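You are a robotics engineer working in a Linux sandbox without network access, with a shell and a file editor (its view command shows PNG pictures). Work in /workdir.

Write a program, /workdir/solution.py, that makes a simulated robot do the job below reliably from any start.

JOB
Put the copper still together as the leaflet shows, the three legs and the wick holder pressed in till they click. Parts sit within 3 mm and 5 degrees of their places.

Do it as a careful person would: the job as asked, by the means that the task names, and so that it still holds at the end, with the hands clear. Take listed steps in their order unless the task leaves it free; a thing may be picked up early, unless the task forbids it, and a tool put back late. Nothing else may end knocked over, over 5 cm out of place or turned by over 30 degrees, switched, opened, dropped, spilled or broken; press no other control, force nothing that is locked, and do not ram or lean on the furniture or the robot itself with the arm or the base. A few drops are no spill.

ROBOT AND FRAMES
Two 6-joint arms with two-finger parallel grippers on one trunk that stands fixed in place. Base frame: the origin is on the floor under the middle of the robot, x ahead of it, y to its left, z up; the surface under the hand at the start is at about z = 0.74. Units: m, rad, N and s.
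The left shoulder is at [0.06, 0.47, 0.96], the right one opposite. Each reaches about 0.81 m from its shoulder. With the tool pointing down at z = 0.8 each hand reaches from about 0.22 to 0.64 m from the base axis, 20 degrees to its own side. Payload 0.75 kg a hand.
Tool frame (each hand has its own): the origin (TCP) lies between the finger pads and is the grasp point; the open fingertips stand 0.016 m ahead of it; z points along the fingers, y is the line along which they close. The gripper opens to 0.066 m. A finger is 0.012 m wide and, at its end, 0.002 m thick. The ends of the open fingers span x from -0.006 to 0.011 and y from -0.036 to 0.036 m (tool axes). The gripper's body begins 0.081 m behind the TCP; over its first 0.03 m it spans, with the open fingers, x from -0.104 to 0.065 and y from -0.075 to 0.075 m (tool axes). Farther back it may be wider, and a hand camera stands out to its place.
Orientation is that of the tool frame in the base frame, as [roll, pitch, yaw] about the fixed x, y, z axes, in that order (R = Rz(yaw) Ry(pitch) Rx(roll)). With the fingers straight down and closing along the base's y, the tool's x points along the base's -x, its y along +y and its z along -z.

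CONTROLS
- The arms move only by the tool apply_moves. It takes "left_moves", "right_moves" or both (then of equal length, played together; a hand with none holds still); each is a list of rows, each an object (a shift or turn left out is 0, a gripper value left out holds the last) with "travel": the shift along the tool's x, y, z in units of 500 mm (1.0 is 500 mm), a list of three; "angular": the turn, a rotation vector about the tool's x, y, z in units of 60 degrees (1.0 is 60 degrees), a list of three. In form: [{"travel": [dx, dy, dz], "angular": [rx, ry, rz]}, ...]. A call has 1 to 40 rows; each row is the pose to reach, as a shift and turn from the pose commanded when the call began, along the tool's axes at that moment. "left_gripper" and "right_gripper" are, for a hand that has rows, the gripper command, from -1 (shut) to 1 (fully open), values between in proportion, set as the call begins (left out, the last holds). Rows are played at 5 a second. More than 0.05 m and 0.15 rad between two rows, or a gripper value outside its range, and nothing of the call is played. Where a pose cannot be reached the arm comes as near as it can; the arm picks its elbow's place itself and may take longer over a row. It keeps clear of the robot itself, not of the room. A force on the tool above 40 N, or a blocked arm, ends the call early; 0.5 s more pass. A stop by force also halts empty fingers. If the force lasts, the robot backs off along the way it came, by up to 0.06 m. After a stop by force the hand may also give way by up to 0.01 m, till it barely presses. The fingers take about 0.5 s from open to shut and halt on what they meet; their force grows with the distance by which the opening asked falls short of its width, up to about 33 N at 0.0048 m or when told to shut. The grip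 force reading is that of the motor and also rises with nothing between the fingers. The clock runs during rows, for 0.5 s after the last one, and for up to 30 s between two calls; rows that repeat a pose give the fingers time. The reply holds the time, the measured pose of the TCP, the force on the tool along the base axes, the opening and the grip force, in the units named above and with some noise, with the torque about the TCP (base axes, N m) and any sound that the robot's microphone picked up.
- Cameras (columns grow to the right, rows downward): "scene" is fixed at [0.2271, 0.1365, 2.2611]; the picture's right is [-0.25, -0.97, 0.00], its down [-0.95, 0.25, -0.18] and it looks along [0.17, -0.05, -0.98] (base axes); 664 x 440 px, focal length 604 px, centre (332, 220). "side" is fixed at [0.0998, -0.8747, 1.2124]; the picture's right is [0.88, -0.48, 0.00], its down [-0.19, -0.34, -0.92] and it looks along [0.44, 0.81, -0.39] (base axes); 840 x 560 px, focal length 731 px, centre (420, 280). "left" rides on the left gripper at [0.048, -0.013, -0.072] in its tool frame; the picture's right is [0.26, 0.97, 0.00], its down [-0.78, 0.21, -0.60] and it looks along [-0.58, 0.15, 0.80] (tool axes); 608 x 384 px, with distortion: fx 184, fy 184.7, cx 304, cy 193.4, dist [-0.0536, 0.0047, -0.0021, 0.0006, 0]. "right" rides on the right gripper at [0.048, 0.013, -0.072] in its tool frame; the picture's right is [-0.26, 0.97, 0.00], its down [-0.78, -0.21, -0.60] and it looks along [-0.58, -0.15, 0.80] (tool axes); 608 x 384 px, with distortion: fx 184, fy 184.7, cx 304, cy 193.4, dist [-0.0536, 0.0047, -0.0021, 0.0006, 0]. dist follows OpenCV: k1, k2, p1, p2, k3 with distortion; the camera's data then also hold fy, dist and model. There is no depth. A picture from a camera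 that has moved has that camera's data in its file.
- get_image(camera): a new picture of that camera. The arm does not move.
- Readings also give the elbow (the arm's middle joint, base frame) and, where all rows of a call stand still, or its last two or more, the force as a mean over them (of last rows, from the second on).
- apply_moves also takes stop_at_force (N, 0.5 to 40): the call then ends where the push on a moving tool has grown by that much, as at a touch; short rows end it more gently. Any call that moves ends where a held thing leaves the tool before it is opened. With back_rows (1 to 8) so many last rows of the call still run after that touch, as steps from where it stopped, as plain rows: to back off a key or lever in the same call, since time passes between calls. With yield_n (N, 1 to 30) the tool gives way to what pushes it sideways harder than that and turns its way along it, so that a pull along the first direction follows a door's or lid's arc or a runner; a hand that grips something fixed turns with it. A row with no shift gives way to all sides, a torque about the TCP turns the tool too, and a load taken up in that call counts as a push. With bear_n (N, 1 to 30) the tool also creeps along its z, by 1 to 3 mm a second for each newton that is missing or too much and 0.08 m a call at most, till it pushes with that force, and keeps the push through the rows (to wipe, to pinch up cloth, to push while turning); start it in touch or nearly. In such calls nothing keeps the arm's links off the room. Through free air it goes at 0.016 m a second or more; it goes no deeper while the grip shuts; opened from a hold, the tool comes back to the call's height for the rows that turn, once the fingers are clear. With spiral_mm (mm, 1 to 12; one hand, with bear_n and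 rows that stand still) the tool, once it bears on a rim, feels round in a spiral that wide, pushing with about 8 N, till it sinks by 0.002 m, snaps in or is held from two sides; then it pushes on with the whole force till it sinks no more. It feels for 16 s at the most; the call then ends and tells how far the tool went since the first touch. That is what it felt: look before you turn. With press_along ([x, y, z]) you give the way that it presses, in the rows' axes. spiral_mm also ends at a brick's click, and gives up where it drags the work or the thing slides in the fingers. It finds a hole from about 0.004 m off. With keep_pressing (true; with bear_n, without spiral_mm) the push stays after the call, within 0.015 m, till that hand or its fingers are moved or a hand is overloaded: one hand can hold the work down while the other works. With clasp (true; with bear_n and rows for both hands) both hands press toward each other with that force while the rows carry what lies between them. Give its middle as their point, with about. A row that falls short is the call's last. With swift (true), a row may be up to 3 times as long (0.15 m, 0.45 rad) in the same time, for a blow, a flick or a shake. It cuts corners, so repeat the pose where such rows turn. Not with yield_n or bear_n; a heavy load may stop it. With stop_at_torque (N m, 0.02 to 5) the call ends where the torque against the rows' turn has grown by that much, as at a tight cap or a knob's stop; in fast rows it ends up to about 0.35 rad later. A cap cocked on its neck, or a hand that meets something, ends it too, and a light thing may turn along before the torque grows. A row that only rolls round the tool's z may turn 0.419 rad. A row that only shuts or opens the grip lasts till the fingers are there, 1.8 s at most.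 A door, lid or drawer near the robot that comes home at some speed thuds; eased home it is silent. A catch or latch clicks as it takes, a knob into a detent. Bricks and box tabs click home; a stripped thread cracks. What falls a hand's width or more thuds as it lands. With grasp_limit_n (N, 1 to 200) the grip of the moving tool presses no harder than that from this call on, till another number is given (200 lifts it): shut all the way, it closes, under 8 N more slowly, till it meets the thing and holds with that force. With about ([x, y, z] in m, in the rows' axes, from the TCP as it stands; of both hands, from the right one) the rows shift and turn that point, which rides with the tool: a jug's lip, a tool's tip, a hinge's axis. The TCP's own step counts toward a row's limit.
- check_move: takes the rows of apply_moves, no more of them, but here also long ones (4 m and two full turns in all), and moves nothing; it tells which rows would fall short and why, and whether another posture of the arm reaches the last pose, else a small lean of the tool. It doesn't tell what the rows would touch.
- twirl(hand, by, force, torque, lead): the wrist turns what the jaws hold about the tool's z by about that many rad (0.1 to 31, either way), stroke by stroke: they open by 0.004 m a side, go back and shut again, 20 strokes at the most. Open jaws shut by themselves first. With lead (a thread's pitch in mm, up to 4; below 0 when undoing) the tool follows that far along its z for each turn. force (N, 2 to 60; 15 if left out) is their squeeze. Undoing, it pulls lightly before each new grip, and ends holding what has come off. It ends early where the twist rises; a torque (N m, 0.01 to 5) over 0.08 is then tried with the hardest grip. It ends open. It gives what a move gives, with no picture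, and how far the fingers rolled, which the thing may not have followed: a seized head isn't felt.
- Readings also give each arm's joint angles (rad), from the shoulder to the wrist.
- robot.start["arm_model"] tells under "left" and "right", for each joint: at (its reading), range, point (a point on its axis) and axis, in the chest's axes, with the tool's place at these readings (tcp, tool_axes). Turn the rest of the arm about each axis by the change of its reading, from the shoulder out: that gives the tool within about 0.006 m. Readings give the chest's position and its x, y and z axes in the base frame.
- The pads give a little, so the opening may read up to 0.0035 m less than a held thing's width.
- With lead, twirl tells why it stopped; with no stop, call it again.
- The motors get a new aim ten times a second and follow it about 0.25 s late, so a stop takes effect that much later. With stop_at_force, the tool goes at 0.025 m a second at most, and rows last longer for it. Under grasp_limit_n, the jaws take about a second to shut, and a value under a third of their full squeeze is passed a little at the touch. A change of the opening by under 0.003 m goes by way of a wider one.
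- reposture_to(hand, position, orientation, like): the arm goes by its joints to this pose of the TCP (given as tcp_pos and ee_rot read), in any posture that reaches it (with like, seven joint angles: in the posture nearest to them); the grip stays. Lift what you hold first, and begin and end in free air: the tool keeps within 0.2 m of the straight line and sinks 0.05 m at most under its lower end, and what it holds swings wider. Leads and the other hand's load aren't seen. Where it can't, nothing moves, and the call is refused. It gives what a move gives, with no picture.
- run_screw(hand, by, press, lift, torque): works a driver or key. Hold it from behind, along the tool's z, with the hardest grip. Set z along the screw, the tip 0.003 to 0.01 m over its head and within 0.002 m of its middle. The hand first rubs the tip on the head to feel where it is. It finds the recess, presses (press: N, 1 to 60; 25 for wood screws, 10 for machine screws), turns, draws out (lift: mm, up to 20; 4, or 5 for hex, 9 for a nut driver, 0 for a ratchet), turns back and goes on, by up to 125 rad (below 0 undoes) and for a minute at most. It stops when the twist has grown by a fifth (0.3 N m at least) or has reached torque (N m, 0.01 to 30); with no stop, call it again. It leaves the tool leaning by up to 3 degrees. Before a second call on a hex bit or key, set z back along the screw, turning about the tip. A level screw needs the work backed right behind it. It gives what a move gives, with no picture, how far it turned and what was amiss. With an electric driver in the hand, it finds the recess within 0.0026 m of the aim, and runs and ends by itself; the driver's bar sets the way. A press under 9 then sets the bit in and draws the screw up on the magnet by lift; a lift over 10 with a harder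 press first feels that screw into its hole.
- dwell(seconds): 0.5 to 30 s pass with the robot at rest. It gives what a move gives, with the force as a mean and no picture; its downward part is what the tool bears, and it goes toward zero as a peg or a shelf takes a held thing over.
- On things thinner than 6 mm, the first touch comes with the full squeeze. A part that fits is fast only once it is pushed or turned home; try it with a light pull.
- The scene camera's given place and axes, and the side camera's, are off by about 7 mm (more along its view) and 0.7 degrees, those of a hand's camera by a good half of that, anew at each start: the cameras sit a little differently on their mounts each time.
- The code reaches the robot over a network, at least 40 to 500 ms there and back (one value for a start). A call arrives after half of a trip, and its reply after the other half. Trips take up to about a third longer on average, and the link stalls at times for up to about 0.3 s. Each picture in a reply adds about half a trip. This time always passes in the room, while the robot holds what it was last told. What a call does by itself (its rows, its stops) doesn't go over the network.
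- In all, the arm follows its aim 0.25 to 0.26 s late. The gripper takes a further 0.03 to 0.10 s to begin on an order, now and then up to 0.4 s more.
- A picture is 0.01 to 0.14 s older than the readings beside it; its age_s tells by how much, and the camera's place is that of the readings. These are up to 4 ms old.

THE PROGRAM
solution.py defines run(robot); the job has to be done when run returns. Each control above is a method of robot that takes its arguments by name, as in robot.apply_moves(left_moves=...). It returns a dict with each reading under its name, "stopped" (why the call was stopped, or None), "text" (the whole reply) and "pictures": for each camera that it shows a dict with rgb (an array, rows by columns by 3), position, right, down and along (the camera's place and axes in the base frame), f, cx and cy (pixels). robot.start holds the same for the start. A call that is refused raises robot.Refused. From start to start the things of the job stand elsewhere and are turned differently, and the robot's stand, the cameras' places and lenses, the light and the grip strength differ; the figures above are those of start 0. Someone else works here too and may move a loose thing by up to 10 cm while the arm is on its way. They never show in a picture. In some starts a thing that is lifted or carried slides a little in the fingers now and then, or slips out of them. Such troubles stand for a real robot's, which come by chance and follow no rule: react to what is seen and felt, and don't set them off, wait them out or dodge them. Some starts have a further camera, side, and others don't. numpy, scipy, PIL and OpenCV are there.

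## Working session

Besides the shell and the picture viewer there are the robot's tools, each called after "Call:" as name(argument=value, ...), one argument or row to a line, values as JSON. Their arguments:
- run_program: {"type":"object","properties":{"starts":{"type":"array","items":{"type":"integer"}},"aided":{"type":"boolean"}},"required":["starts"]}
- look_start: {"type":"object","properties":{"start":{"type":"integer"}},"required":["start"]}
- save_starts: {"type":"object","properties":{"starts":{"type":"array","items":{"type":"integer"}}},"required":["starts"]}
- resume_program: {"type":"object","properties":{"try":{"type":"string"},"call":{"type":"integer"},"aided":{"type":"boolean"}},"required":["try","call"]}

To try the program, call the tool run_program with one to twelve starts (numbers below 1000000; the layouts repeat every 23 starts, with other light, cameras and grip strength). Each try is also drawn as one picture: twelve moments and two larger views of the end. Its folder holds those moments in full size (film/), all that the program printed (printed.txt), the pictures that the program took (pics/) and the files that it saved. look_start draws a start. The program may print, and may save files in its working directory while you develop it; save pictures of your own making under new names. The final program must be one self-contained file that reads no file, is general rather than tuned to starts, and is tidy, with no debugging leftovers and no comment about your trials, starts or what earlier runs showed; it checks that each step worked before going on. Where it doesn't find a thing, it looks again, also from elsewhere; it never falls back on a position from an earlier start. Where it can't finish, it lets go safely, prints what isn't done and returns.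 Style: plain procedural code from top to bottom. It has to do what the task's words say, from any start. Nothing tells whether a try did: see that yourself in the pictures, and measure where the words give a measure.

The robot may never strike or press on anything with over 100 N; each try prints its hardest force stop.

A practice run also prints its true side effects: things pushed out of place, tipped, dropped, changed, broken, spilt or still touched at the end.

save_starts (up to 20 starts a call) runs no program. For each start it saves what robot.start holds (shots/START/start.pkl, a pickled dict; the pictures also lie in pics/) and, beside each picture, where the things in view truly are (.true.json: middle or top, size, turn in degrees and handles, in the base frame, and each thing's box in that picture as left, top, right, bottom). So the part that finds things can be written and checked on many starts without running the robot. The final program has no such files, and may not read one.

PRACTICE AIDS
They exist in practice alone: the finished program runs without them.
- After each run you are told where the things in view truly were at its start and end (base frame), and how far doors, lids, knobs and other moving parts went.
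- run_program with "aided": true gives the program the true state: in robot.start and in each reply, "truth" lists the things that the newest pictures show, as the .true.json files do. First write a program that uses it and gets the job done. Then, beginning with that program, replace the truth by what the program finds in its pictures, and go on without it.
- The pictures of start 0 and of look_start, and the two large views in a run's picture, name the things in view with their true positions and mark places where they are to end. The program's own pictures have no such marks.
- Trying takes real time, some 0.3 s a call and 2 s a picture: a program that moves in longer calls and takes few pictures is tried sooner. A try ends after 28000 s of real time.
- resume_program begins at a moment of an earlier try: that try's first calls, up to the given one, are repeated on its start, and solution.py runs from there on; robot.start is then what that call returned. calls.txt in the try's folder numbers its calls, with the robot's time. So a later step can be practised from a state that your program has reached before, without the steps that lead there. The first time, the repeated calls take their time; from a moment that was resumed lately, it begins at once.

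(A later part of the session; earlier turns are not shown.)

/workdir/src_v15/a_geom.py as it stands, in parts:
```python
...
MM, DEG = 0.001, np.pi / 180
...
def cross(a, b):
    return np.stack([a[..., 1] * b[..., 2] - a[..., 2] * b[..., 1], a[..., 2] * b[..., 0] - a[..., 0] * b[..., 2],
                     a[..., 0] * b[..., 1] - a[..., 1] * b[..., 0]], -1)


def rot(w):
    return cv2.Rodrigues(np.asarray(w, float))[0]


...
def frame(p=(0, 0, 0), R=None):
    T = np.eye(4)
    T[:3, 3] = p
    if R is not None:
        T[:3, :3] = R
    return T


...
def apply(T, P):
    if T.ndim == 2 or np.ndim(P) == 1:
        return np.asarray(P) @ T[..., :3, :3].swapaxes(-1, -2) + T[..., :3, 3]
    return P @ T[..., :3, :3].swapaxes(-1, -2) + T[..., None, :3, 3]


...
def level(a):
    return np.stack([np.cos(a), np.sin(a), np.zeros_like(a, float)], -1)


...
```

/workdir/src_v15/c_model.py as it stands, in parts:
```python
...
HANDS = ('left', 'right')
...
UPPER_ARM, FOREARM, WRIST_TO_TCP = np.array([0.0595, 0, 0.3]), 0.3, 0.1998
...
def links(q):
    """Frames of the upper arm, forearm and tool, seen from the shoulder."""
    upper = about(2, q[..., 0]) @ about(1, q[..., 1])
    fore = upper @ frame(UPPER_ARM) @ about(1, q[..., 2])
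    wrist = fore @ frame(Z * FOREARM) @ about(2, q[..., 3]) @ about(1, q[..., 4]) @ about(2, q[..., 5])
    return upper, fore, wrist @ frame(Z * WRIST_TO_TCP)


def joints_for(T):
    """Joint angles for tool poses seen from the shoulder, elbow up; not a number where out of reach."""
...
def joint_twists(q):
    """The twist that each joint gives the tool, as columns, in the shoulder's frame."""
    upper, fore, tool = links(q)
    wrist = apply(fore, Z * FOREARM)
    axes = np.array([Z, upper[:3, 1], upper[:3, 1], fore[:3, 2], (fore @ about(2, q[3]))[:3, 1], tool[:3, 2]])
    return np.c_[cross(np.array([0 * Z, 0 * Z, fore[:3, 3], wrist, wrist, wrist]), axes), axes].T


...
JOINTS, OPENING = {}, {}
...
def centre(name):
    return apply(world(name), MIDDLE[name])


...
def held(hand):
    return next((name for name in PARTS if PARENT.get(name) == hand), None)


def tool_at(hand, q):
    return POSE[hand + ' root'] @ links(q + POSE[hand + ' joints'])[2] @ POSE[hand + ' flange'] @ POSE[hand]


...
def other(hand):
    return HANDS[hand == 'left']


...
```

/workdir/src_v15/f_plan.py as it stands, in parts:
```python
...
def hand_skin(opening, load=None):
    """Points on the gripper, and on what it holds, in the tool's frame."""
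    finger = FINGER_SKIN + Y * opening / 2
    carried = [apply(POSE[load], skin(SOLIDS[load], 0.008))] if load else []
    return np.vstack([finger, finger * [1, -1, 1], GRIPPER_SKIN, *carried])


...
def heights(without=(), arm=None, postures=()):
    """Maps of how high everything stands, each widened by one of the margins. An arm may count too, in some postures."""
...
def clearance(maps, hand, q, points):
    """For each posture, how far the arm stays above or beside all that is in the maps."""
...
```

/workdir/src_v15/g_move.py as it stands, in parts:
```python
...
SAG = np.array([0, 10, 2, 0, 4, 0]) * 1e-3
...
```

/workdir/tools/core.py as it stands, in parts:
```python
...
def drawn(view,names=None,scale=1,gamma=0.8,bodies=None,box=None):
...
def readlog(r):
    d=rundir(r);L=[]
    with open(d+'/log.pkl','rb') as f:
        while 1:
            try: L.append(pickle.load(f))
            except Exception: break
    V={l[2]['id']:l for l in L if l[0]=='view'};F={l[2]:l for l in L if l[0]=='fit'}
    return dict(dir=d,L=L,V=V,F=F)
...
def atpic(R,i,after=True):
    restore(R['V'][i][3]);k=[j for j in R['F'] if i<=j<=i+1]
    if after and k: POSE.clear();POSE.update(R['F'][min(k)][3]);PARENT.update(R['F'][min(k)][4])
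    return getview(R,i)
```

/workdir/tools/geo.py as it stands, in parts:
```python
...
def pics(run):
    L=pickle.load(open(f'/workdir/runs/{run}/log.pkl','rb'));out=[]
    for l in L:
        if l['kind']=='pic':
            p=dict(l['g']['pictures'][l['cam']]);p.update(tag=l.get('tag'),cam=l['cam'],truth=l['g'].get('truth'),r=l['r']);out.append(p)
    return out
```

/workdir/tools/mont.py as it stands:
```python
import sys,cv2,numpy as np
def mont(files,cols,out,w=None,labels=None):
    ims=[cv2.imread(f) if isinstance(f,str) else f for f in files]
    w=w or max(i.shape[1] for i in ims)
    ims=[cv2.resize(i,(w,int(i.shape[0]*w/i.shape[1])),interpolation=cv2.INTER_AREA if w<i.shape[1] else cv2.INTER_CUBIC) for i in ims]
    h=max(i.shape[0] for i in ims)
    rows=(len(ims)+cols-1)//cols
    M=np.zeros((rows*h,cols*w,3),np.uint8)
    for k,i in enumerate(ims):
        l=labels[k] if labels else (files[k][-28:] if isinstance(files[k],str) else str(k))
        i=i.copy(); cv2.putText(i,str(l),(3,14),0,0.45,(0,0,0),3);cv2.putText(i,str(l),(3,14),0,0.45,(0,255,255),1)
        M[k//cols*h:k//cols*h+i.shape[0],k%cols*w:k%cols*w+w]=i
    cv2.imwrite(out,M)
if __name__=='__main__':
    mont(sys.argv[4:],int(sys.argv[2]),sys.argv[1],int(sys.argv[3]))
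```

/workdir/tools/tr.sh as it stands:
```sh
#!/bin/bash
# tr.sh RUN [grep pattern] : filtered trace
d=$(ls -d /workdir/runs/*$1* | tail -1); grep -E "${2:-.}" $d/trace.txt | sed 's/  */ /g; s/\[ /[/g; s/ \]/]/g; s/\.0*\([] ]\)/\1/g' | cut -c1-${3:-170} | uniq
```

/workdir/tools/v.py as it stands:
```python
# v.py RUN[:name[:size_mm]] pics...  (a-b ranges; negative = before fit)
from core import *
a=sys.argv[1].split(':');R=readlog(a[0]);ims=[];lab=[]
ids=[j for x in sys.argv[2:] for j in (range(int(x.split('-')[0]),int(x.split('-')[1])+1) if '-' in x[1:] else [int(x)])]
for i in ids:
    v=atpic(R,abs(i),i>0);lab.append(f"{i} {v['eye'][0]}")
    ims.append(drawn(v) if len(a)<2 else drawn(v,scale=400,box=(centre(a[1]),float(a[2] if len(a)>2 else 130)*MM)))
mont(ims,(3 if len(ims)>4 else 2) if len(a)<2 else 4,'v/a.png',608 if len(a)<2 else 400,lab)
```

```bash
cd /workdir; tools/tr.sh 015_start4 . 400 | awk -F'[][ ]' '($2>=82 && $2<=119) || ($2>=356 && $2<=386)' | cut -c1-330 | grep -v "^.*pick"; echo; tools/tr.sh 015_start21 . | awk -F'[][ ]' '($2>=198 && $2<=222) || ($2>=305 && $2<=340)'
```

```text
[85 p39 240s] shut 22.6 32.8
[87 p40 242s] lifted 22.6 0.57 [0 0.1 -0.2 -1.6 -11.6 0.6]
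[92 p42 262s] wider wick holder 0.41 0.41 -1.13
[92 p42 262s] check 0.41 0.49 0.6 [-1 2.4 26.9 21.7 0.6 -0]
[95 p44 267s] check 0.45 0.46 0.59 [-2 0.1 15.6 -1.8 19.8 0]
[98 p46 269s] check 0.44 0.48 0.6 [1.1 0.2 14.1 -0.4 -0.7 0]
[99 p46 271s] down [-1 0.1 8.3 0.7 4.3 0] [-1.4 21.7 5.6 0.1 -11.2 -0.4] [-1.6, 2.3, 2.1]
[100 p46 272s] down [-0.2 -0 5.7 0.5 3.3 0] [0.4 24.5 10.7 -1.5 -18.8 1.9] [-10.7, 8.2, 5.4]
[102 p48 272s] check 0.44 0.44 0.6 [-0.1 0 5.5 -1.5 11 0]
[103 p48 275s] push 6 [3.5, -4.2, 7.4] [-0.6 32.4 13.3 4.8 9 -0.5]
[105 p50 275s] check 0.45 0.46 0.6 [-0.1 0 4.5 -2.5 15.6 -0]
[106 p50 277s] push 10 [7.2, -5.3, 11.2] [0.3 43 18 2.6 12.1 2.2]
[108 p52 277s] check 0.44 0.44 0.6 [0 0 1.8 -6.6 20.1 -0]
[109 p52 280s] push 14 [1.6, -1.3, 12.8] [0 50.1 25.5 1.2 14.7 5.6]
[111 p54 280s] check 0.44 0.47 0.6 [0.2 0.1 0.2 -3.8 19.3 -0]
[112 p54 282s] push 18 [5.2, -4.8, 16.6] [-0.1 62.5 32 4.3 16 2]
[114 p56 282s] check 0.44 0.46 0.6 [0.4 0.1 -0.2 -3.3 15.3 -0]
[119 p58 288s] check 0.43 0.48 0.63 [0.3 -0.4 0.1 -20 13 -0]
[119 p58 288s] PLACED wick holder 0.53 0.11 1.37 [-64.9 -5 46.8] [-0.5 -0.1 29.9]
[119 p58 288s] STEP first leg
[119 p58 288s] plan first leg left -2.03 False
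[356 p171 642s] check 0.49 0.6 0.53 [0.6 -0.2 -0.7 -2.7 -2.5 0]
[356 p171 642s] PLACED column 0.62 -0.74 0.21 [-66.3 -3.6 146.4] [0.6 -0.2 59.8]
[356 p171 642s] STEP onion head
[356 p171 642s] plan onion head left -2.12 False
[369 p176 665s] shut 17.4 33.1
[371 p177 667s] lifted 17.2 0.62 [2.7 0 1.5 2.7 17.5 -2.9]
[373 p177 675s] REPLY None ['left hand out of reach, approached as far as the arm can: row 10 (row 10: the arm would meet the other arm; short by 0.01 m and 0.017 rad)']
[374 p177 677s] REPLY stopped in row 3 (left hand): the force on the tool passed its limit at 40 N (the readings are from after the stop); the commanded pose is now the measured one ['stopped in row 3 (left hand): the force on the tool passed its limit at 40 N (the readings are from after the stop); the commanded pose is now the
[378 p178 691s] down [0.3 0.3 7.3 -3.6 0.4 -0] [3.7 23 -0.2 -0.7 -4.5 0.8] [0.3, -2.1, 1.4]
[379 p178 693s] down [1.1 -0.3 1.8 0.2 -2.9 0] [0.9 23 -8.7 -0.6 -5.4 -6.6] [-4.7, 7.5, 2]
[380 p178 694s] down [-1.1 -1.7 1.4 -3.4 4.3 -0] [-3.4 25.1 -3.5 -1 -3.3 -6.5] [-1.5, 1.7, 1.7]
[384 p179 699s] STEP onion head
[384 p179 699s] plan onion head left -1.47 False

[198 p94 379s] check 0.6 0.7 0.7 [-0.4 -0 0.9 1.7 5.8 0]
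[198 p94 379s] PLACED third leg 0.42 0.94 0.34 [-26.7 -25.6 11.4] [-26.7 -25.6 11.4]
[198 p94 379s] STEP ring
[198 p94 379s] plan ring left -2.62 False
[201 p95 388s] pick ring 0.83 [5.1 4.5 55.3 -15.6 15.9 1.6]
[203 p96 391s] pick ring 0.82 [-1.8 -1.4 20.9 1.5 -6.6 -2]
[205 p97 393s] pick ring 0.82 [-0.3 -0.3 -1.2 0.5 -2.6 -0.7]
[207 p97 395s] shut 20.8 23.4
[208 p97 398s] REPLY stopped in row 9 (left hand): the held thing left the tool; the commanded pose is now the measured one ['stopped in row 9 (left hand): the held thing
[208 p97 398s] STEP ring
[217 p101 419s] recognise ring 61 0.79
[217 p101 419s] plan ring left -2.74 False
[220 p102 425s] pick ring 0.83 [-0.4 0.1 48.5 -4.3 -5.4 4.7]
[222 p103 427s] pick ring 0.82 [-0.2 -0.1 23.5 2.1 -3 -3.1]
[305 p139 556s] check 0.57 0.61 0.64 [1.3 -0 -0.9 -6.8 7.1 0]
[305 p139 556s] PLACED grid 1.28 -0.87 0.56 [-63.5 -4.7 140.6] [1.3 -0 54.1]
[305 p139 556s] STEP column
[305 p139 556s] plan column left -1.39 False
[308 p140 566s] pick column 0.6 [25 2.2 40.2 -18.5 -2.3 6.1]
[310 p141 568s] pick column 0.61 [12 -0.1 19.7 2.3 -1 4.8]
[312 p142 570s] pick column 0.73 [-0.6 -0.1 -1.9 2 -2.3 5.1]
[314 p143 572s] pick column 0.74 [-2.3 0.6 -2.5 -2.1 -6.7 -1.3]
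[316 p144 573s] pick column 0.71 [-2.6 -1 -2.7 6.3 -5.2 3.3]
[318 p144 575s] shut 55.7 24.2
[320 p145 578s] lifted 55.7 0.7 [0.1 0.1 0.2 2.9 -6.9 -1.6]
[322 p145 584s] REPLY stopped in row 8 (left hand): the held thing left the tool; the commanded pose is now the measured one ['stopped in row 8 (left hand): the held thin
[322 p145 584s] STEP column
[331 p149 610s] recognise column 56 0.58
[331 p149 610s] plan column left -7.52 False
[334 p150 624s] pick column 0.61 [-2.7 0.2 51.5 6 -5.3 -0.5]
[336 p151 626s] pick column 0.64 [-0.1 -0.1 23.4 -4 -2.6 10.8]
[338 p152 628s] pick column 0.61 [0.1 0.1 -0.9 -3.2 5.1 2.7]
[340 p152 631s] shut 55.6 23.9
```

```bash
cd /workdir; export OPENBLAS_NUM_THREADS=1; cat > tools/q4.py <<'EOF'
from core import *
R=readlog('015_start4');v=atpic(R,177)
for l in R['L']:
    if l[0]=='follow' and 372<=l[1]<=376:
        _,n,hand,q0,a0,post,q1,a,k=l
        maps=heights((), other(hand), [JOINTS[other(hand)]])
        print(n,hand,len(post),'from',q0,tool_at(hand,q0)[:3,3],'to',post[-1],tool_at(hand,post[-1])[:3,3],'got',q1,tool_at(hand,q1)[:3,3])
        print((clearance(maps,hand,post,hand_skin(OPENING[hand],held(hand)))*1000).round())
        JOINTS[hand]=q1
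    if l[0]=='call' and 372<=l[1]<=376: print(l[1],l[4]['left_wrist_force'],l[4]['right_wrist_force'],l[4]['left_elbow'],l[4]['right_elbow'],l[4]['right_tcp_pos'],l[4]['right_ee_rot'])
EOF
python3 tools/q4.py; ls runs/015_start4/film | head -20; grep -n -i "meet the other" -r runs/015_start4/calls.txt | head
```

```text
372 [5.5, -9.6, -5.0] [0.7, 0.0, 3.9] [0.1962, 0.2155, 1.0653] [0.1639, -0.3781, 1.2322] [0.4551, -0.0732, 1.0579] [-3.082, 0.667, -2.019]
372 right 17 from [ 0.49 -0.65  2.07  0.01  1.4  -0.  ] [ 0.25 -0.36  1.09] to [ 0.72  0.25  1.34  0.24  0.88 -0.47] [ 0.45 -0.08  1.08] got [ 0.72  0.28  1.35  0.25  0.88 -0.48] [ 0.45 -0.08  1.07]
[34. 34. 34. 34. 34. 34. 34. 34. 34. 34. 34. 34. 34. 34. 34. 34. 34.]
373 [6.7, -12.1, -9.6] [-1.4, -0.7, 4.1] [0.1926, 0.228, 1.0922] [0.165, -0.3787, 1.2282] [0.4553, -0.0732, 1.0567] [-3.082, 0.665, -2.019]
374 [-3.0, 5.5, -1.6] [-1.0, -0.8, -1.6] [0.1963, 0.2297, 1.0893] [0.1674, -0.3795, 1.2273] [0.4553, -0.073, 1.0566] [-3.082, 0.665, -2.019]
374 left 41 from [-1.08  1.03  0.78  0.05  0.49 -0.02] [ 0.4  -0.16  0.86] to [-0.71  0.38  1.43  0.24  0.5  -0.26] [0.53 0.09 1.01] got [-1.05  0.93  0.87  0.08  0.47 -0.06] [ 0.42 -0.15  0.89]
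[-454. -443. -432. -420. -409. -398. -387. -376. -365. -354. -343. -332. -321. -310. -306. -303. -299. -292. -290. -291. -291. -291. -291. -291. -291. -290. -288. -276.
 -265. -254. -244. -124. -124.    2.   10.   18.   18.   22.   21.   21.   20.]
375 [0.7, -1.7, 0.5] [-0.2, -0.4, -0.9] [0.1734, 0.2399, 1.1298] [0.1658, -0.3759, 1.2316] [0.455, -0.0725, 1.057] [-3.084, 0.665, -2.022]
376 [0.5, -1.4, 0.5] [-0.7, -0.7, -1.0] [0.1645, 0.2348, 1.1222] [0.1658, -0.3759, 1.2316] [0.4551, -0.0726, 1.057] [-3.084, 0.665, -2.022]
376 left 52 from [-1.05  0.93  0.87  0.08  0.47 -0.06] [ 0.42 -0.15  0.89] to [-1.14  0.79  1.41  0.92  1.23 -2.08] [0.39 0.09 0.82] got [-1.15  0.81  1.39  0.91  1.22 -2.09] [0.39 0.09 0.81]
[-421. -409. -397. -395. -397. -400. -402. -403. -397. -396. -398. -400. -403. -404. -406. -407. -408. -408. -409. -409. -409. -400. -400. -396. -389. -370. -350. -305.
 -291. -284. -239. -231. -230. -235. -241. -232. -225. -229. -233. -216. -217. -193.    2.    6.    6.   10.   10.   18.   18.   18.   18.   18.]
00_0s.png
01_40s.png
02_84s.png
03_154s.png
04_224s.png
05_320s.png
06_402s.png
07_561s.png
08_773s.png
09_960s.png
10_1130s.png
11_1295s.png
```

```bash
cd /workdir; export OPENBLAS_NUM_THREADS=1; tools/tr.sh 015_start21 "recognise|tour" 200 | sed "s/'//g" | head -40; python3 tools/v.py 015_start21 12 242 255 256
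```

```text
[5 p2 29s] tour left {base: 0.57, leaflet: 0.68, left tray: 0.65, right tray: 0.21}
[7 p3 34s] tour left {base: 0.47, leaflet: 0.76, left tray: 0.67}
[9 p4 40s] tour left {leaflet: 0.42, left tray: 0.74}
[11 p5 45s] tour left {base: 0.58, leaflet: 0.84, left tray: 0.71}
[13 p6 49s] tour left {leaflet: 0.57, left tray: 0.54}
[15 p7 53s] tour left {base: 0.61, leaflet: 0.77, left tray: 0.59, right tray: 0.41}
[17 p8 57s] tour left {base: 0.61, leaflet: 0.82, left tray: 0.83, right tray: 0.16}
[20 p9 69s] tour right {base: 0.59, leaflet: 0.62, left tray: 0.46, right tray: 0.44}
[22 p10 76s] tour right {base: 0.59, leaflet: 0.8, right tray: 0.36}
[24 p11 83s] tour right {leaflet: 0.4, right tray: 0.44}
[26 p12 86s] tour right {leaflet: 0.55, right tray: 0.41}
[28 p13 90s] tour right {leaflet: 0.35, right tray: 0.38}
[30 p14 95s] tour right {base: 0.6, leaflet: 0.67, left tray: 0.58, right tray: 0.46}
[32 p15 99s] tour right {base: 0.56, leaflet: 0.62, left tray: 0.5, right tray: 0.49}
[34 p16 106s] recognise pipe 117 0.53
[34 p16 106s] recognise ring 93 0.7
[34 p16 106s] recognise first leg 67 0.6
[34 p16 106s] recognise second leg 47 0.59
[34 p16 106s] recognise third leg 36 0.61
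[34 p16 106s] recognise bracket 119 0.62
[34 p16 106s] recognise coil 71 0.5
[34 p16 106s] recognise cooling pot 108 0.6
[34 p16 106s] recognise pot 92 0.65
[34 p16 106s] recognise column 88 0.56
[34 p16 106s] recognise onion head 84 0.63
[34 p16 106s] recognise bottle 56 0.56
[34 p16 106s] recognise burner 46 0.5
[34 p16 106s] recognise grid 63 0.56
[34 p16 106s] recognise funnel 53 0.56
[34 p16 106s] recognise thermometer 41 0.54
[34 p16 106s] recognise wick holder 22 0.48
[217 p101 419s] recognise ring 61 0.79
[331 p149 610s] recognise column 56 0.58
```

View /workdir/v/a.png

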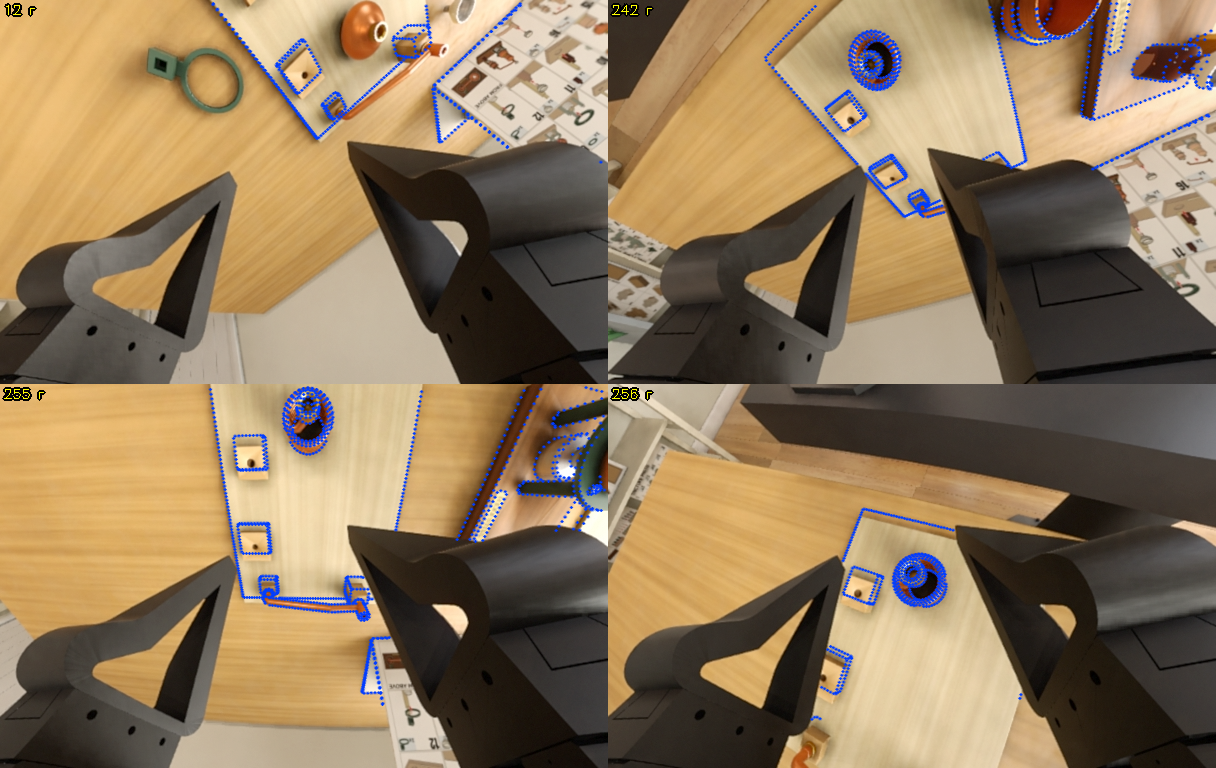

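```bash
cd /workdir; export OPENBLAS_NUM_THREADS=1; tools/tr.sh 015_start21 . | awk -F'[][ ]' '($2>=556 && $2<=596)' | grep -v wider; python3 tools/v.py 015_start21:coil:120 257 258 260 262 264 266 268 270 276 284 286 287
```

```text
[557 p256 937s] pick coil 0.56 [-34.9 0.4 32.6 -1.3 1.2 -0.6]
[559 p257 939s] pick coil 0.6 [-17.4 0.2 16.2 -1.7 -0.2 0.3]
[561 p258 941s] pick coil 0.57 [0.4 0.1 -1 -1.8 -1 -0.9]
[563 p258 944s] shut 17.9 24.2
[565 p259 946s] lifted 17.9 0.68 [0.3 0.2 -0.5 -2.7 8.1 -2.9]
[569 p261 958s] check 0.56 0.64 0.59 [-0.1 2.5 82.2 4.9 -12.6 -0]
[572 p263 963s] check 0.49 0.58 0.6 [2 0.6 68.3 -6.8 -12.8 0]
[575 p265 965s] check 0.51 0.58 0.6 [1.2 0.9 67.9 -6.2 -5.9 0]
[578 p267 967s] check 0.5 0.57 0.59 [0.7 1.4 68.3 -5.7 -1.6 0]
[581 p269 969s] check 0.49 0.58 0.59 [0.9 1 68.6 -6.8 -1.7 -0]
[582 p269 971s] down [0.1 0.5 58.1 -0.2 3.8 -0] [3.9 16.5 3.9 -0.9 -3.8 0] [4.8, 3.7, 1.7]
[583 p269 973s] down [-0.2 0.2 50.2 1.7 7.4 -0] [3 26.5 3.1 -0.5 -3.1 -1] [0.8, 0.9, 2.5]
[585 p271 973s] check 0.49 0.5 0.58 [-0.1 0.3 50.4 6.6 2.4 -0]
[586 p271 975s] push 5 [-0.8, -0.2, 0.9] [-0.9 27.7 2.7 -7.6 5.1 4.3]
[588 p273 975s] check 0.48 0.53 0.59 [0.8 -1.5 39.4 -9.3 24.2 0]
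[591 p275 978s] check 0.48 0.58 0.58 [0.9 -0.3 43.7 4.5 4.6 -0]
[592 p275 981s] down [-0.9 0.2 34.8 4.5 4.9 0] [-1.8 20.8 11.6 3.7 -7.5 -1.4] [1.6, 0.9, 2.6]
[594 p277 981s] check 0.46 0.57 0.58 [-1 -0.2 35.3 4.2 3.7 -0]
[595 p277 983s] push 5 [-1.9, -0.4, 0.7] [0.2 18.8 11.6 -5.3 -1 1.4]
```

View /workdir/v/a.png

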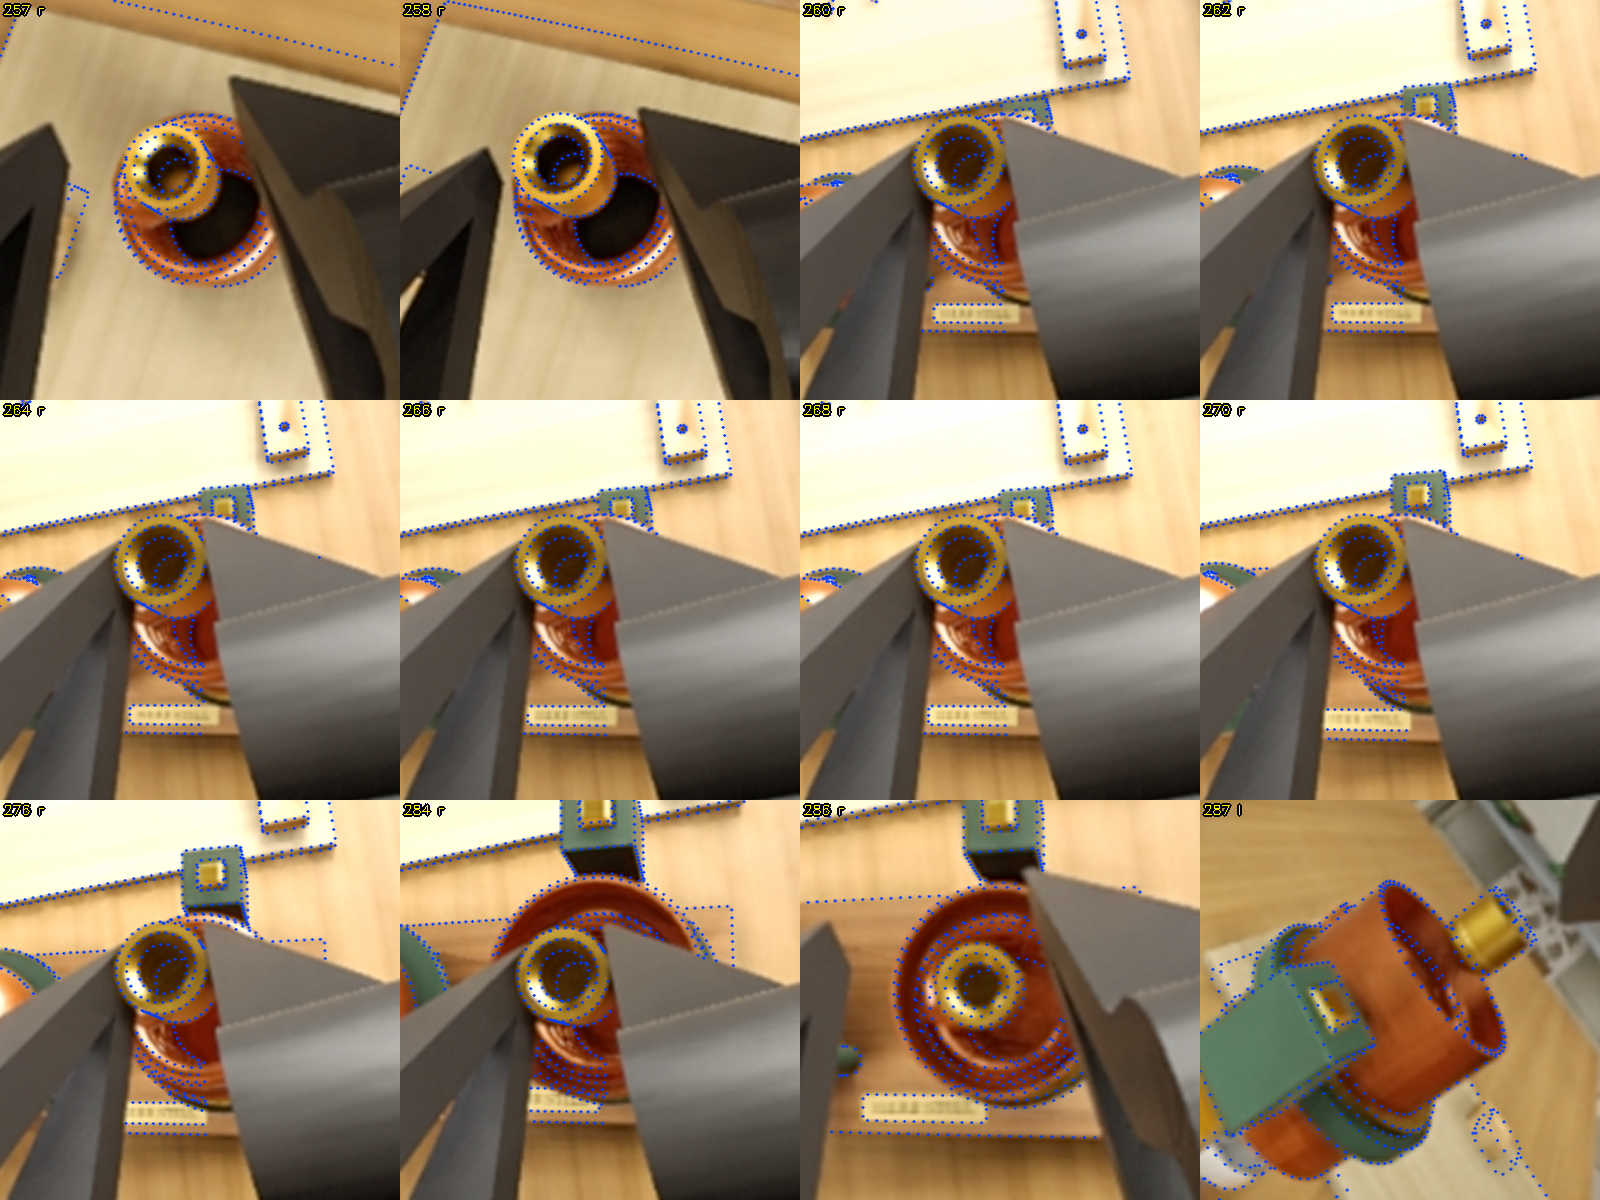

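```bash
cd /workdir; export OPENBLAS_NUM_THREADS=1; cat > tools/v2.py <<'EOF'
# v2.py RUN name size_mm px pics... : plain crops (no overlay) centred on a thing
from core import *
R=readlog(sys.argv[1]);ims=[];lab=[]
for i in map(int,sys.argv[5:]):
    v=atpic(R,abs(i));lab.append(f"{i} {v['eye'][0]}");n=sys.argv[2]
    ims.append(drawn(v,names=None if i>0 else ['nothing'],scale=int(sys.argv[4]),box=(centre(n),float(sys.argv[3])*MM)))
mont(ims,max(1,1300//int(sys.argv[4])),'v/a.png',int(sys.argv[4]),lab)
EOF
python3 tools/v2.py 015_start21 pipe 210 640 -302 -303 303 -319; tools/tr.sh 015_start21 . | awk -F'[][ ]' '($2>=466 && $2<=518)' | grep -v wider | cut -c1-110
```

```text
[467 p209 836s] check 0.64 0.67 0.67 [-0.4 1 47.3 -24.6 -7.5 -1.4]
[470 p211 840s] check 0.64 0.69 0.69 [2.2 -2.5 31.5 -3.6 -3.1 1.9]
[473 p213 842s] check 0.64 0.68 0.68 [1.8 -3.1 33.2 -9.6 -0.4 -1.7]
[476 p215 844s] check 0.65 0.67 0.67 [1.3 -0.9 39.1 2.6 3.6 -2.5]
[479 p217 846s] check 0.64 0.7 0.7 [0.8 -0.9 32.8 -0.4 -1.9 0.1]
[480 p217 848s] down [0.1 0.8 28.8 12.2 -0.7 -3.3] [3.1 29.5 9.3 -2.7 -7.4 -7.6] [4.5, 0.4, 10.4]
[482 p219 848s] check 0.62 0.69 0.69 [-0 0.4 29.2 2.9 -3.6 -2.7]
[483 p219 850s] push 5 [4.3, 6.6, 4.6] [-0.3 24.8 15.8 -6.4 -0.4 -1.2]
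[485 p221 850s] check 0.63 0.7 0.7 [-0.5 -0.5 25 -11.9 5.8 -3.1]
[488 p223 852s] check 0.64 0.71 0.71 [-0.1 -0.1 25.3 -8 3.5 -0.2]
[489 p223 855s] down [0.4 0.2 19 3.8 1.7 4.5] [0.4 21.5 19.7 1.3 -20.4 -6] [0.7, -1.1, 5.5]
[491 p225 855s] check 0.63 0.69 0.69 [0.3 0.1 19 4.1 -0.6 1.4]
[492 p225 857s] push 5 [5.2, 5.8, 4.7] [-0.4 30.8 -0 -14.6 16.4 10.3]
[494 p227 857s] check 0.63 0.68 0.68 [-0.1 -0.4 14.4 -1.8 0.5 1]
[497 p229 859s] check 0.62 0.69 0.69 [-0 -0.3 14.9 -0.5 0 1.6]
[498 p229 862s] down [0.3 1.2 13.1 10.8 -2.1 3.4] [-0.6 24.4 9.9 -5.6 -7.3 2.1] [1.2, 0.6, 4]
[500 p231 862s] check 0.62 0.69 0.69 [0.4 0.1 12.9 8.1 -2 5.3]
[501 p231 864s] push 5 [1.2, 2.3, 2.7] [-0.5 26.8 8.3 -11.2 9.8 6.6]
[503 p233 864s] check 0.64 0.68 0.68 [0 -0.2 7.9 1.8 2.3 4.7]
[506 p235 866s] check 0.63 0.7 0.7 [0.5 0.1 10.6 2.2 1.9 5]
[507 p235 868s] down [-0.4 -0.8 4.8 -2.5 -1 4.8] [2.3 22 4.2 1.6 -8.9 0.4] [-6.1, -6.5, 1]
[508 p235 869s] down [-0.2 -0.2 3.1 4.4 -0.5 -0.5] [1 27.8 4.7 1.7 -8.1 -5.9] [-0.5, -2.8, 6.8]
[510 p237 869s] check 0.64 0.67 0.67 [0.2 0.6 2.9 2.4 0 0.8]
[511 p237 872s] push 5 [4.6, 2.9, 7.7] [0.8 27.6 12.9 -10.7 4.6 4.9]
[513 p239 872s] check 0.65 0.62 0.62 [-0.1 -0.2 -0.2 -1.7 3.3 -0.1]
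[518 p241 877s] check 0.65 0.63 0.63 [0 -0 -1 11.7 2.4 5.6]
[518 p241 877s] PLACED bracket 0.27 -0.39 0.69 [80 -4 140.3] [80 -4 140.3]
[518 p241 877s] review right tray 17
```

View /workdir/v/a.png

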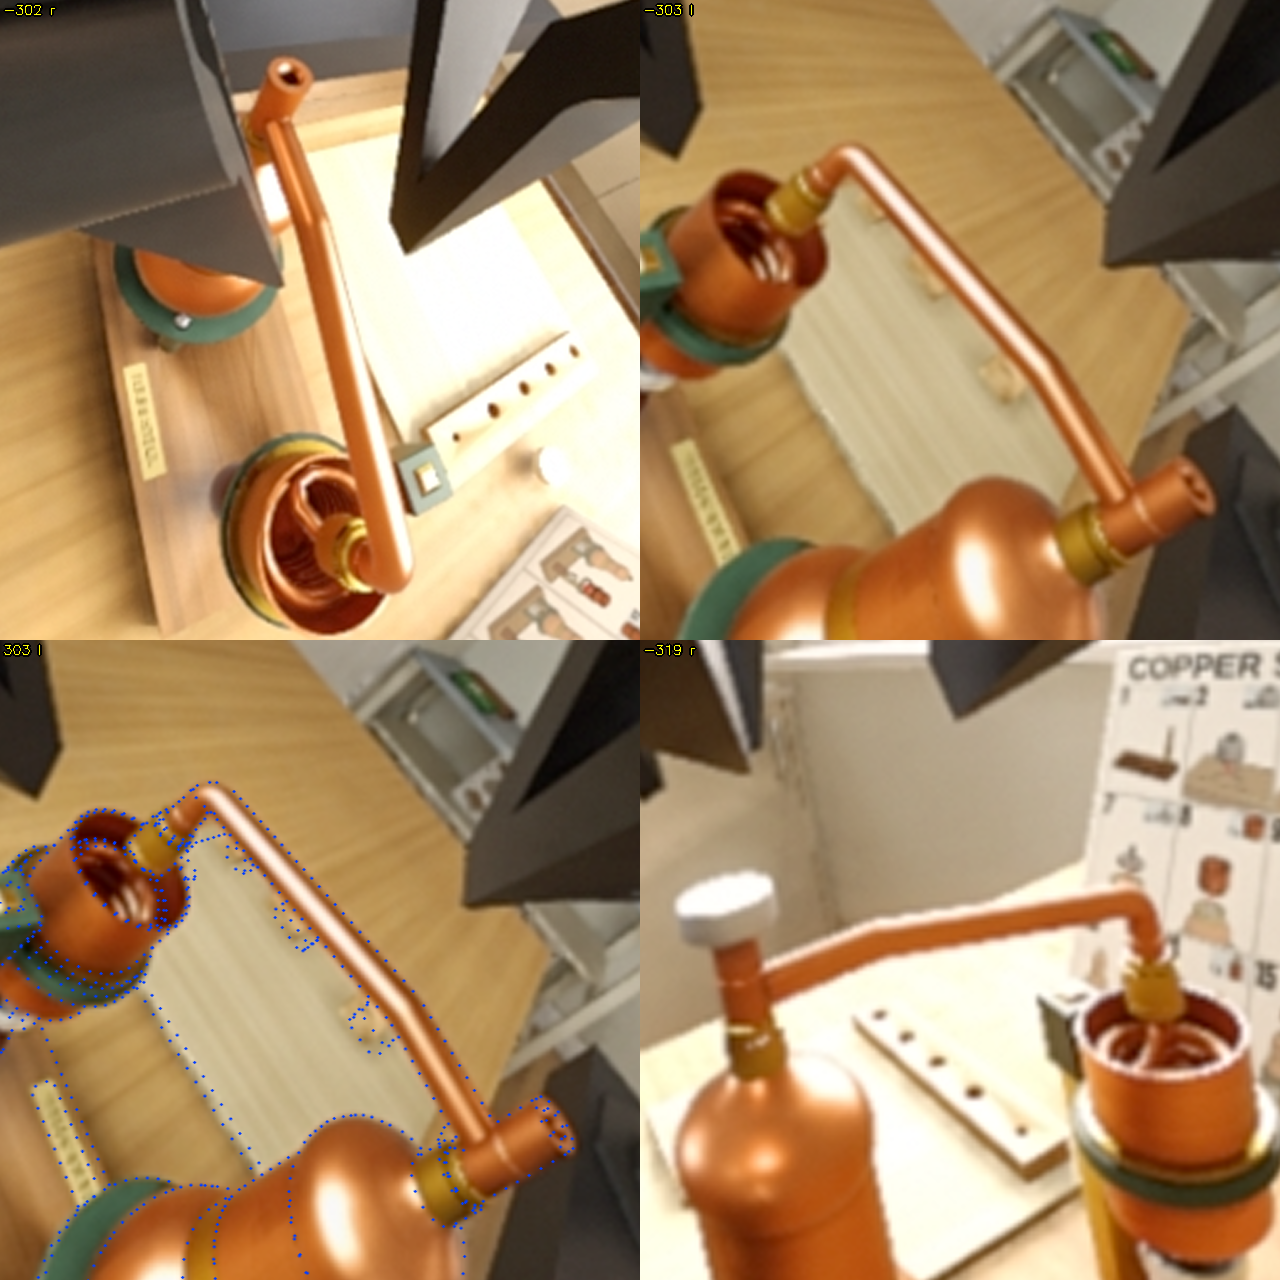

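```bash
cd /workdir; export OPENBLAS_NUM_THREADS=1; cat > tools/k2.py <<'EOF'
from core import *
def gather(runs):
  rows=[]
  for r in runs:
    R=readlog(r);calls={l[1]:l for l in R['L'] if l[0]=='call'};last={};lastn={}
    for l in R['L']:
        if l[0]=='call' and l[3].get('left_moves') is None and l[3].get('right_moves') is None: continue
        if l[0]=='follow':
            _,n,hand,q0,a0,post,q1,a,k=l
            if n not in calls: continue
            c=calls[n];g=c[4];mv=c[3].get(hand+'_moves')
            if mv is None or g['stopped'] or not np.isfinite(post).all(): last.pop(hand,None);continue
            T=links(q1)[2];F=np.array(g[hand+'_wrist_force']);M=np.array(g[hand+'_wrist_torque'])
            tau=-joint_twists(q1).T@np.r_[F,M+np.cross(T[:3,3],F)]
            P=np.vstack([q0,post]);d=P[-1]-P[max(0,len(P)-5)]
            single=len(post)<36 and abs(len(mv)-len(post))<=3
            D=frame(np.array(mv[-1]['travel'])*.5,rot(np.array(mv[-1]['angular'])*60*DEG))
            daim=joints_for(links(q0+a0-SAG)[2]@D)+SAG-(q0+a0)
            rows.append(dict(r=r,n=n,hand=hand,touch=k.get('touching',False),q0=q0,q1=q1,want=post[-1],tau=tau,d=d,a0=a0,daim=daim,single=single,prev=last.get(hand),open=g[hand+'_opening']))
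            last[hand]=rows[-1]
  return rows
def moment(q):
    u,f,t=links(q);w=apply(f,Z*FOREARM);e=f[:3,3];h=level(np.array(q[0]))
    return np.array([e@h,w@h,apply(t,-Z*0.1)@h])
if __name__=='__main__':
  rows=gather(sys.argv[1:])
  for r in sys.argv[1:]:
   for hand in HANDS:
    S=[x for x in rows if x['r']==r and x['hand']==hand and not x['touch']]
    for j in (1,2,4):
        A=[x for x in S if abs(x['d'][j])>0.012];m=np.array([moment(x['q1']) for x in A]);s=np.sign([x['d'][j] for x in A]);t=np.array([x['tau'][j] for x in A])
        g={1:(m@[.3,.3,.4]),2:(m[:,1]+m[:,2])/2-m[:,0],4:m[:,2]-m[:,1]}[j]
        B=np.c_[s,s*abs(g),np.ones(len(s)),g];c=np.linalg.lstsq(B,t,rcond=None)[0]
        print(r,hand,j,len(A),'fric = %.2f + %.2f g; bias %.2f + %.2f g'%tuple(c),'res',(t-B@c).std().round(2),'g',np.percentile(g,[5,50,95]))
EOF
python3 tools/k2.py 015_start21 015_start4
```

```text
015_start21 left 1 92 fric = 0.36 + 2.33 g; bias 0.97 + -3.57 g res 1.16 g [0.1  0.43 0.49]
015_start21 left 2 81 fric = 0.38 + 6.14 g; bias -0.62 + 2.41 g res 0.93 g [0.19 0.28 0.31]
015_start21 left 4 90 fric = -0.31 + -7.74 g; bias 0.30 + -2.66 g res 1.18 g [-0.02 -0.    0.05]
015_start21 right 1 73 fric = 0.87 + 0.59 g; bias 1.32 + -4.70 g res 1.08 g [0.1  0.35 0.48]
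015_start21 right 2 57 fric = -0.89 + 10.67 g; bias -0.38 + 1.24 g res 0.75 g [0.22 0.3  0.32]
015_start21 right 4 70 fric = 0.08 + -8.11 g; bias 0.26 + 4.86 g res 1.35 g [-0.07  0.03  0.05]
015_start4 left 1 100 fric = 1.01 + -0.41 g; bias 1.14 + -3.87 g res 1.17 g [0.11 0.42 0.51]
015_start4 left 2 87 fric = -0.02 + 6.28 g; bias -0.22 + 0.70 g res 1.08 g [0.21 0.3  0.32]
015_start4 left 4 101 fric = -0.15 + -6.32 g; bias 0.59 + -13.62 g res 1.13 g [0.   0.03 0.07]
015_start4 right 1 72 fric = 0.13 + 1.53 g; bias 1.15 + -4.18 g res 1.11 g [0.09 0.43 0.5 ]
015_start4 right 2 66 fric = 0.79 + 4.61 g; bias -0.74 + 1.59 g res 0.87 g [0.21 0.3  0.33]
015_start4 right 4 66 fric = 0.80 + -22.91 g; bias -0.19 + 4.93 g res 1.46 g [-0.06  0.03  0.06]
```

```bash
cd /workdir; export OPENBLAS_NUM_THREADS=1; cat > tools/k3.py <<'EOF'
from k2 import *
rows=gather(sys.argv[1:])
for j in (0,1,2,3,4,5):
    out=[]
    for x in rows:
        p=x['prev']
        if p is None or not x['single'] or x['touch'] or p['touch'] or np.abs(p['q1']-x['q0']).max()>0.003: continue
        dq=x['q1'][j]-x['q0'][j]
        if abs(dq)<0.004 or abs(p['d'][j])<0.008: continue
        out.append((np.sign(dq)!=np.sign(p['d'][j]),np.sign(dq),(x['daim'][j]-dq)*1000,moment(x['q1'])@[.3,.3,.4],(x['q1'][j]-x['want'][j])*1000,x['want'][j]-x['q0'][j]))
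    o=np.array(out,float)
    for rev in (0,1):
        for s in (1,-1):
            k=(o[:,0]==rev)&(o[:,1]==s)
            if k.sum()>3:
                print('joint',j,'rev' if rev else 'same',s,k.sum(),'lost %.1f +- %.1f'%(o[k,2].mean(),o[k,2].std()),'err %.1f +- %.1f'%(o[k,4].mean(),o[k,4].std()), 'slope',np.polyfit(o[k,3],o[k,2],1).round(0))
    if j==1: print(o[o[:,0]==1][:,1:].round(2)[np.argsort(o[o[:,0]==1][:,3])].tolist())
EOF
python3 tools/k3.py 015_start21 015_start4
```

```text
joint 0 same 1 7 lost -3.3 +- 5.7 err 3.4 +- 5.4 slope [ 32. -13.]
joint 0 same -1 9 lost 3.6 +- 9.1 err -3.4 +- 9.1 slope [-2.  4.]
joint 0 rev 1 12 lost 5.9 +- 5.5 err -2.0 +- 5.1 slope [-30.  16.]
joint 0 rev -1 18 lost -4.6 +- 12.2 err 0.6 +- 12.2 slope [-4. -4.]
joint 1 same 1 65 lost -0.7 +- 4.5 err 1.0 +- 4.5 slope [-7.  2.]
joint 1 same -1 21 lost 15.0 +- 13.5 err -9.5 +- 7.0 slope [31.  7.]
joint 1 rev 1 17 lost 25.3 +- 8.4 err 12.1 +- 8.0 slope [-20.  33.]
joint 1 rev -1 32 lost -28.9 +- 15.0 err -7.2 +- 13.1 slope [-79.  -7.]
[[-1.0, 3.51, 0.09, -41.51, -1.39], [-1.0, 0.28, 0.09, -38.51, -1.19], [-1.0, -11.02, 0.09, -28.61, -0.97], [-1.0, -12.44, 0.09, -25.56, -0.6], [-1.0, -17.77, 0.09, -20.62, -1.33], [-1.0, -19.94, 0.09, -18.63, -1.33], [-1.0, -22.03, 0.09, -16.33, -1.17], [-1.0, -23.29, 0.1, -16.0, -1.31], [-1.0, -23.97, 0.1, -14.03, -0.56], [-1.0, -6.05, 0.1, -12.95, -0.65], [-1.0, -29.83, 0.1, -6.25, -1.39], [-1.0, -27.69, 0.23, -10.28, -0.09], [1.0, 21.21, 0.23, 15.28, 0.66], [1.0, 31.59, 0.24, 8.77, 0.09], [-1.0, -27.69, 0.24, -8.73, -0.01], [1.0, 29.04, 0.24, 10.33, 0.09], [1.0, 17.73, 0.25, 20.27, 0.68], [-1.0, -37.33, 0.3, -0.64, -0.12], [-1.0, 5.94, 0.3, -6.59, -0.36], [1.0, 36.31, 0.32, 0.55, 0.06], [-1.0, -34.2, 0.32, -2.08, -0.0], [1.0, 31.64, 0.33, 6.86, 0.07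], [-1.0, -35.12, 0.33, -1.11, -0.01], [1.0, 24.06, 0.34, 14.29, 0.55], [-1.0, -37.46, 0.35, 0.22, -0.1], [1.0, 37.28, 0.35, 2.04, 0.28], [1.0, 17.95, 0.36, 18.98, 0.92], [-1.0, -37.97, 0.36, 0.34, -0.1], [-1.0, -38.83, 0.37, 0.36, -0.39], [-1.0, -35.31, 0.38, -1.12, -0.09], [-1.0, -40.64, 0.39, 2.92, -0.02], [-1.0, -27.23, 0.4, -12.31, -0.19], [-1.0, -43.44, 0.4, 4.39, -0.09], [-1.0, -47.39, 0.42, 8.93, -0.09], [-1.0, -47.31, 0.42, 7.7, -0.07], [-1.0, -32.49, 0.43, -3.97, -0.28], [1.0, 15.4, 0.43, 21.36, 1.24], [1.0, 37.59, 0.44, -1.61, 0.1], [-1.0, -44.01, 0.44, 7.18, -0.06], [-1.0, -44.06, 0.45, 6.99, -0.04], [1.0, 36.0, 0.45, 1.47, 0.07], [-1.0, -48.45, 0.45, 9.07, -0.02], [1.0, 11.21, 0.46, 24.92, 0.18], [1.0, 22.63, 0.47, 13.12, 0.39], [1.0, 14.78, 0.47, 23.17, 0.73], [1.0, 19.97, 0.47, 15.03, 0.36], [-1.0, -42.2, 0.48, 4.31, -0.01], [-1.0, -39.75, 0.48, 2.88, -0.07], [1.0, 24.88, 0.49, 11.39, 0.26]]
joint 2 same 1 53 lost -1.8 +- 5.5 err 1.2 +- 6.1 slope [-24.   6.]
joint 2 same -1 18 lost 8.3 +- 11.7 err -6.1 +- 9.8 slope [33. -7.]
joint 2 rev 1 23 lost 9.7 +- 8.1 err 0.9 +- 8.4 slope [-13.  13.]
joint 2 rev -1 19 lost -10.4 +- 8.9 err 1.5 +- 7.9 slope [ 36. -23.]
joint 3 same 1 20 lost -3.6 +- 8.2 err 2.1 +- 7.6 slope [-16.   2.]
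joint 3 same -1 19 lost 4.2 +- 11.9 err -3.4 +- 12.0 slope [-43.  20.]
joint 3 rev 1 18 lost 4.2 +- 9.2 err 0.7 +- 9.5 slope [6. 2.]
joint 3 rev -1 15 lost -9.8 +- 6.8 err 4.9 +- 6.5 slope [ 26. -16.]
joint 4 same 1 18 lost -3.5 +- 8.8 err 0.6 +- 7.7 slope [-44.  13.]
joint 4 same -1 64 lost 1.1 +- 6.2 err -0.8 +- 5.8 slope [1. 1.]
joint 4 rev 1 27 lost 6.2 +- 7.7 err 1.0 +- 6.7 slope [-11.  10.]
joint 4 rev -1 20 lost -7.1 +- 5.5 err 0.1 +- 6.3 slope [-20.   0.]
joint 5 same 1 24 lost -3.8 +- 10.4 err 3.3 +- 11.0 slope [ 41. -18.]
joint 5 same -1 21 lost 1.3 +- 10.2 err 0.2 +- 9.1 slope [ 44. -14.]
joint 5 rev 1 17 lost 8.1 +- 8.0 err -1.9 +- 7.9 slope [-34.  18.]
joint 5 rev -1 20 lost -1.4 +- 10.0 err -5.0 +- 9.9 slope [-4. -0.]
```

```bash
cd /workdir; export OPENBLAS_NUM_THREADS=1; cat > tools/k4.py <<'EOF'
from k2 import *
rows=gather(sys.argv[1:])
E={}
for x in rows:
    p=x['prev']
    if p is None or x['touch'] or np.abs(x['want']-x['q0']).max()>0.25 or p['touch']: continue
    long=np.abs(p['want']-p['q0']).max()>0.25
    e=(links(x['q1'])[2]-links(x['want'])[2])[:3,3]*1000
    E.setdefault(long,[]).append(e)
    if np.abs(e).max()>5.5: print(x['r'][-3:],x['n'],x['hand'][0],'L' if long else 's','m %.2f'%(moment(x['q1'])@[.3,.3,.4]),'e',e.round(0),'prev d',(p['d'][1:3]*1000).round(0),'lead',(x['a0'][1:3]*1000).round(0),'want',((x['want']-x['q0'])[1:3]*1000).round(0),'daim',(x['daim'][1:3]*1000).round(0),'err',((x['q1']-x['want'])[1:3]*1000).round(0),'tau',p['tau'][1:3].round(1))
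for k,v in E.items(): print(k,len(v),np.mean(v,0),np.std(v,0))
EOF
python3 tools/k4.py 015_start21 015_start4 | sed 's/  */ /g; s/\[ /[/g; s/\. / /g; s/\.\]/]/g'
```

```text
t21 319 l s m 0.48 e [-4 1 -10] prev d [-7 4] lead [-19 0] want [-85 -13] daim [-85 -18] err [10 7] tau [0.4 3.2]
t21 341 l s m 0.48 e [-0 -2 -8] prev d [90 -122] lead [10 16] want [-184 234] daim [-213 224] err [19 -17] tau [-1.4 -3.4]
t21 377 r L m 0.44 e [1 -1 -6] prev d [151 -2] lead [23 -13] want [-9 48] daim [-51 67] err [4 11] tau [0.2 -0.2]
t21 405 r L m 0.48 e [-3 -0 -6] prev d [34 52] lead [19 4] want [-13 50] daim [-51 52] err [4 10] tau [1.6 1.4]
t21 432 r s m 0.45 e [-2 -1 -6] prev d [37 12] lead [18 4] want [-84 -22] daim [-121 -31] err [6 9] tau [2 1.7]
t21 570 r L m 0.45 e [-0 -0 -7] prev d [50 -4] lead [20 -7] want [-16 58] daim [-55 70] err [9 1] tau [1 0.5]
rt4 43 l s m 0.51 e [-3 1 -10] prev d [53 -17] lead [11 13] want [-101 30] daim [-131 22] err [13 2] tau [0.4 -1.3]
rt4 336 l L m 0.46 e [-0 2 -6] prev d [105 0] lead [22 -7] want [-13 46] daim [-54 58] err [3 11] tau [0.9 1 ]
rt4 571 r s m 0.50 e [-5 -1 -12] prev d [1 -7] lead [17 -4] want [-64 -47] daim [-100 -48] err [5 24] tau [-1.9 -4 ]
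True 73 [-0.07 -0.02 -1.11] [1.08 1.07 2.09]
False 125 [-0.31 -0.06 -1.05] [1.17 0.87 2.32]
```

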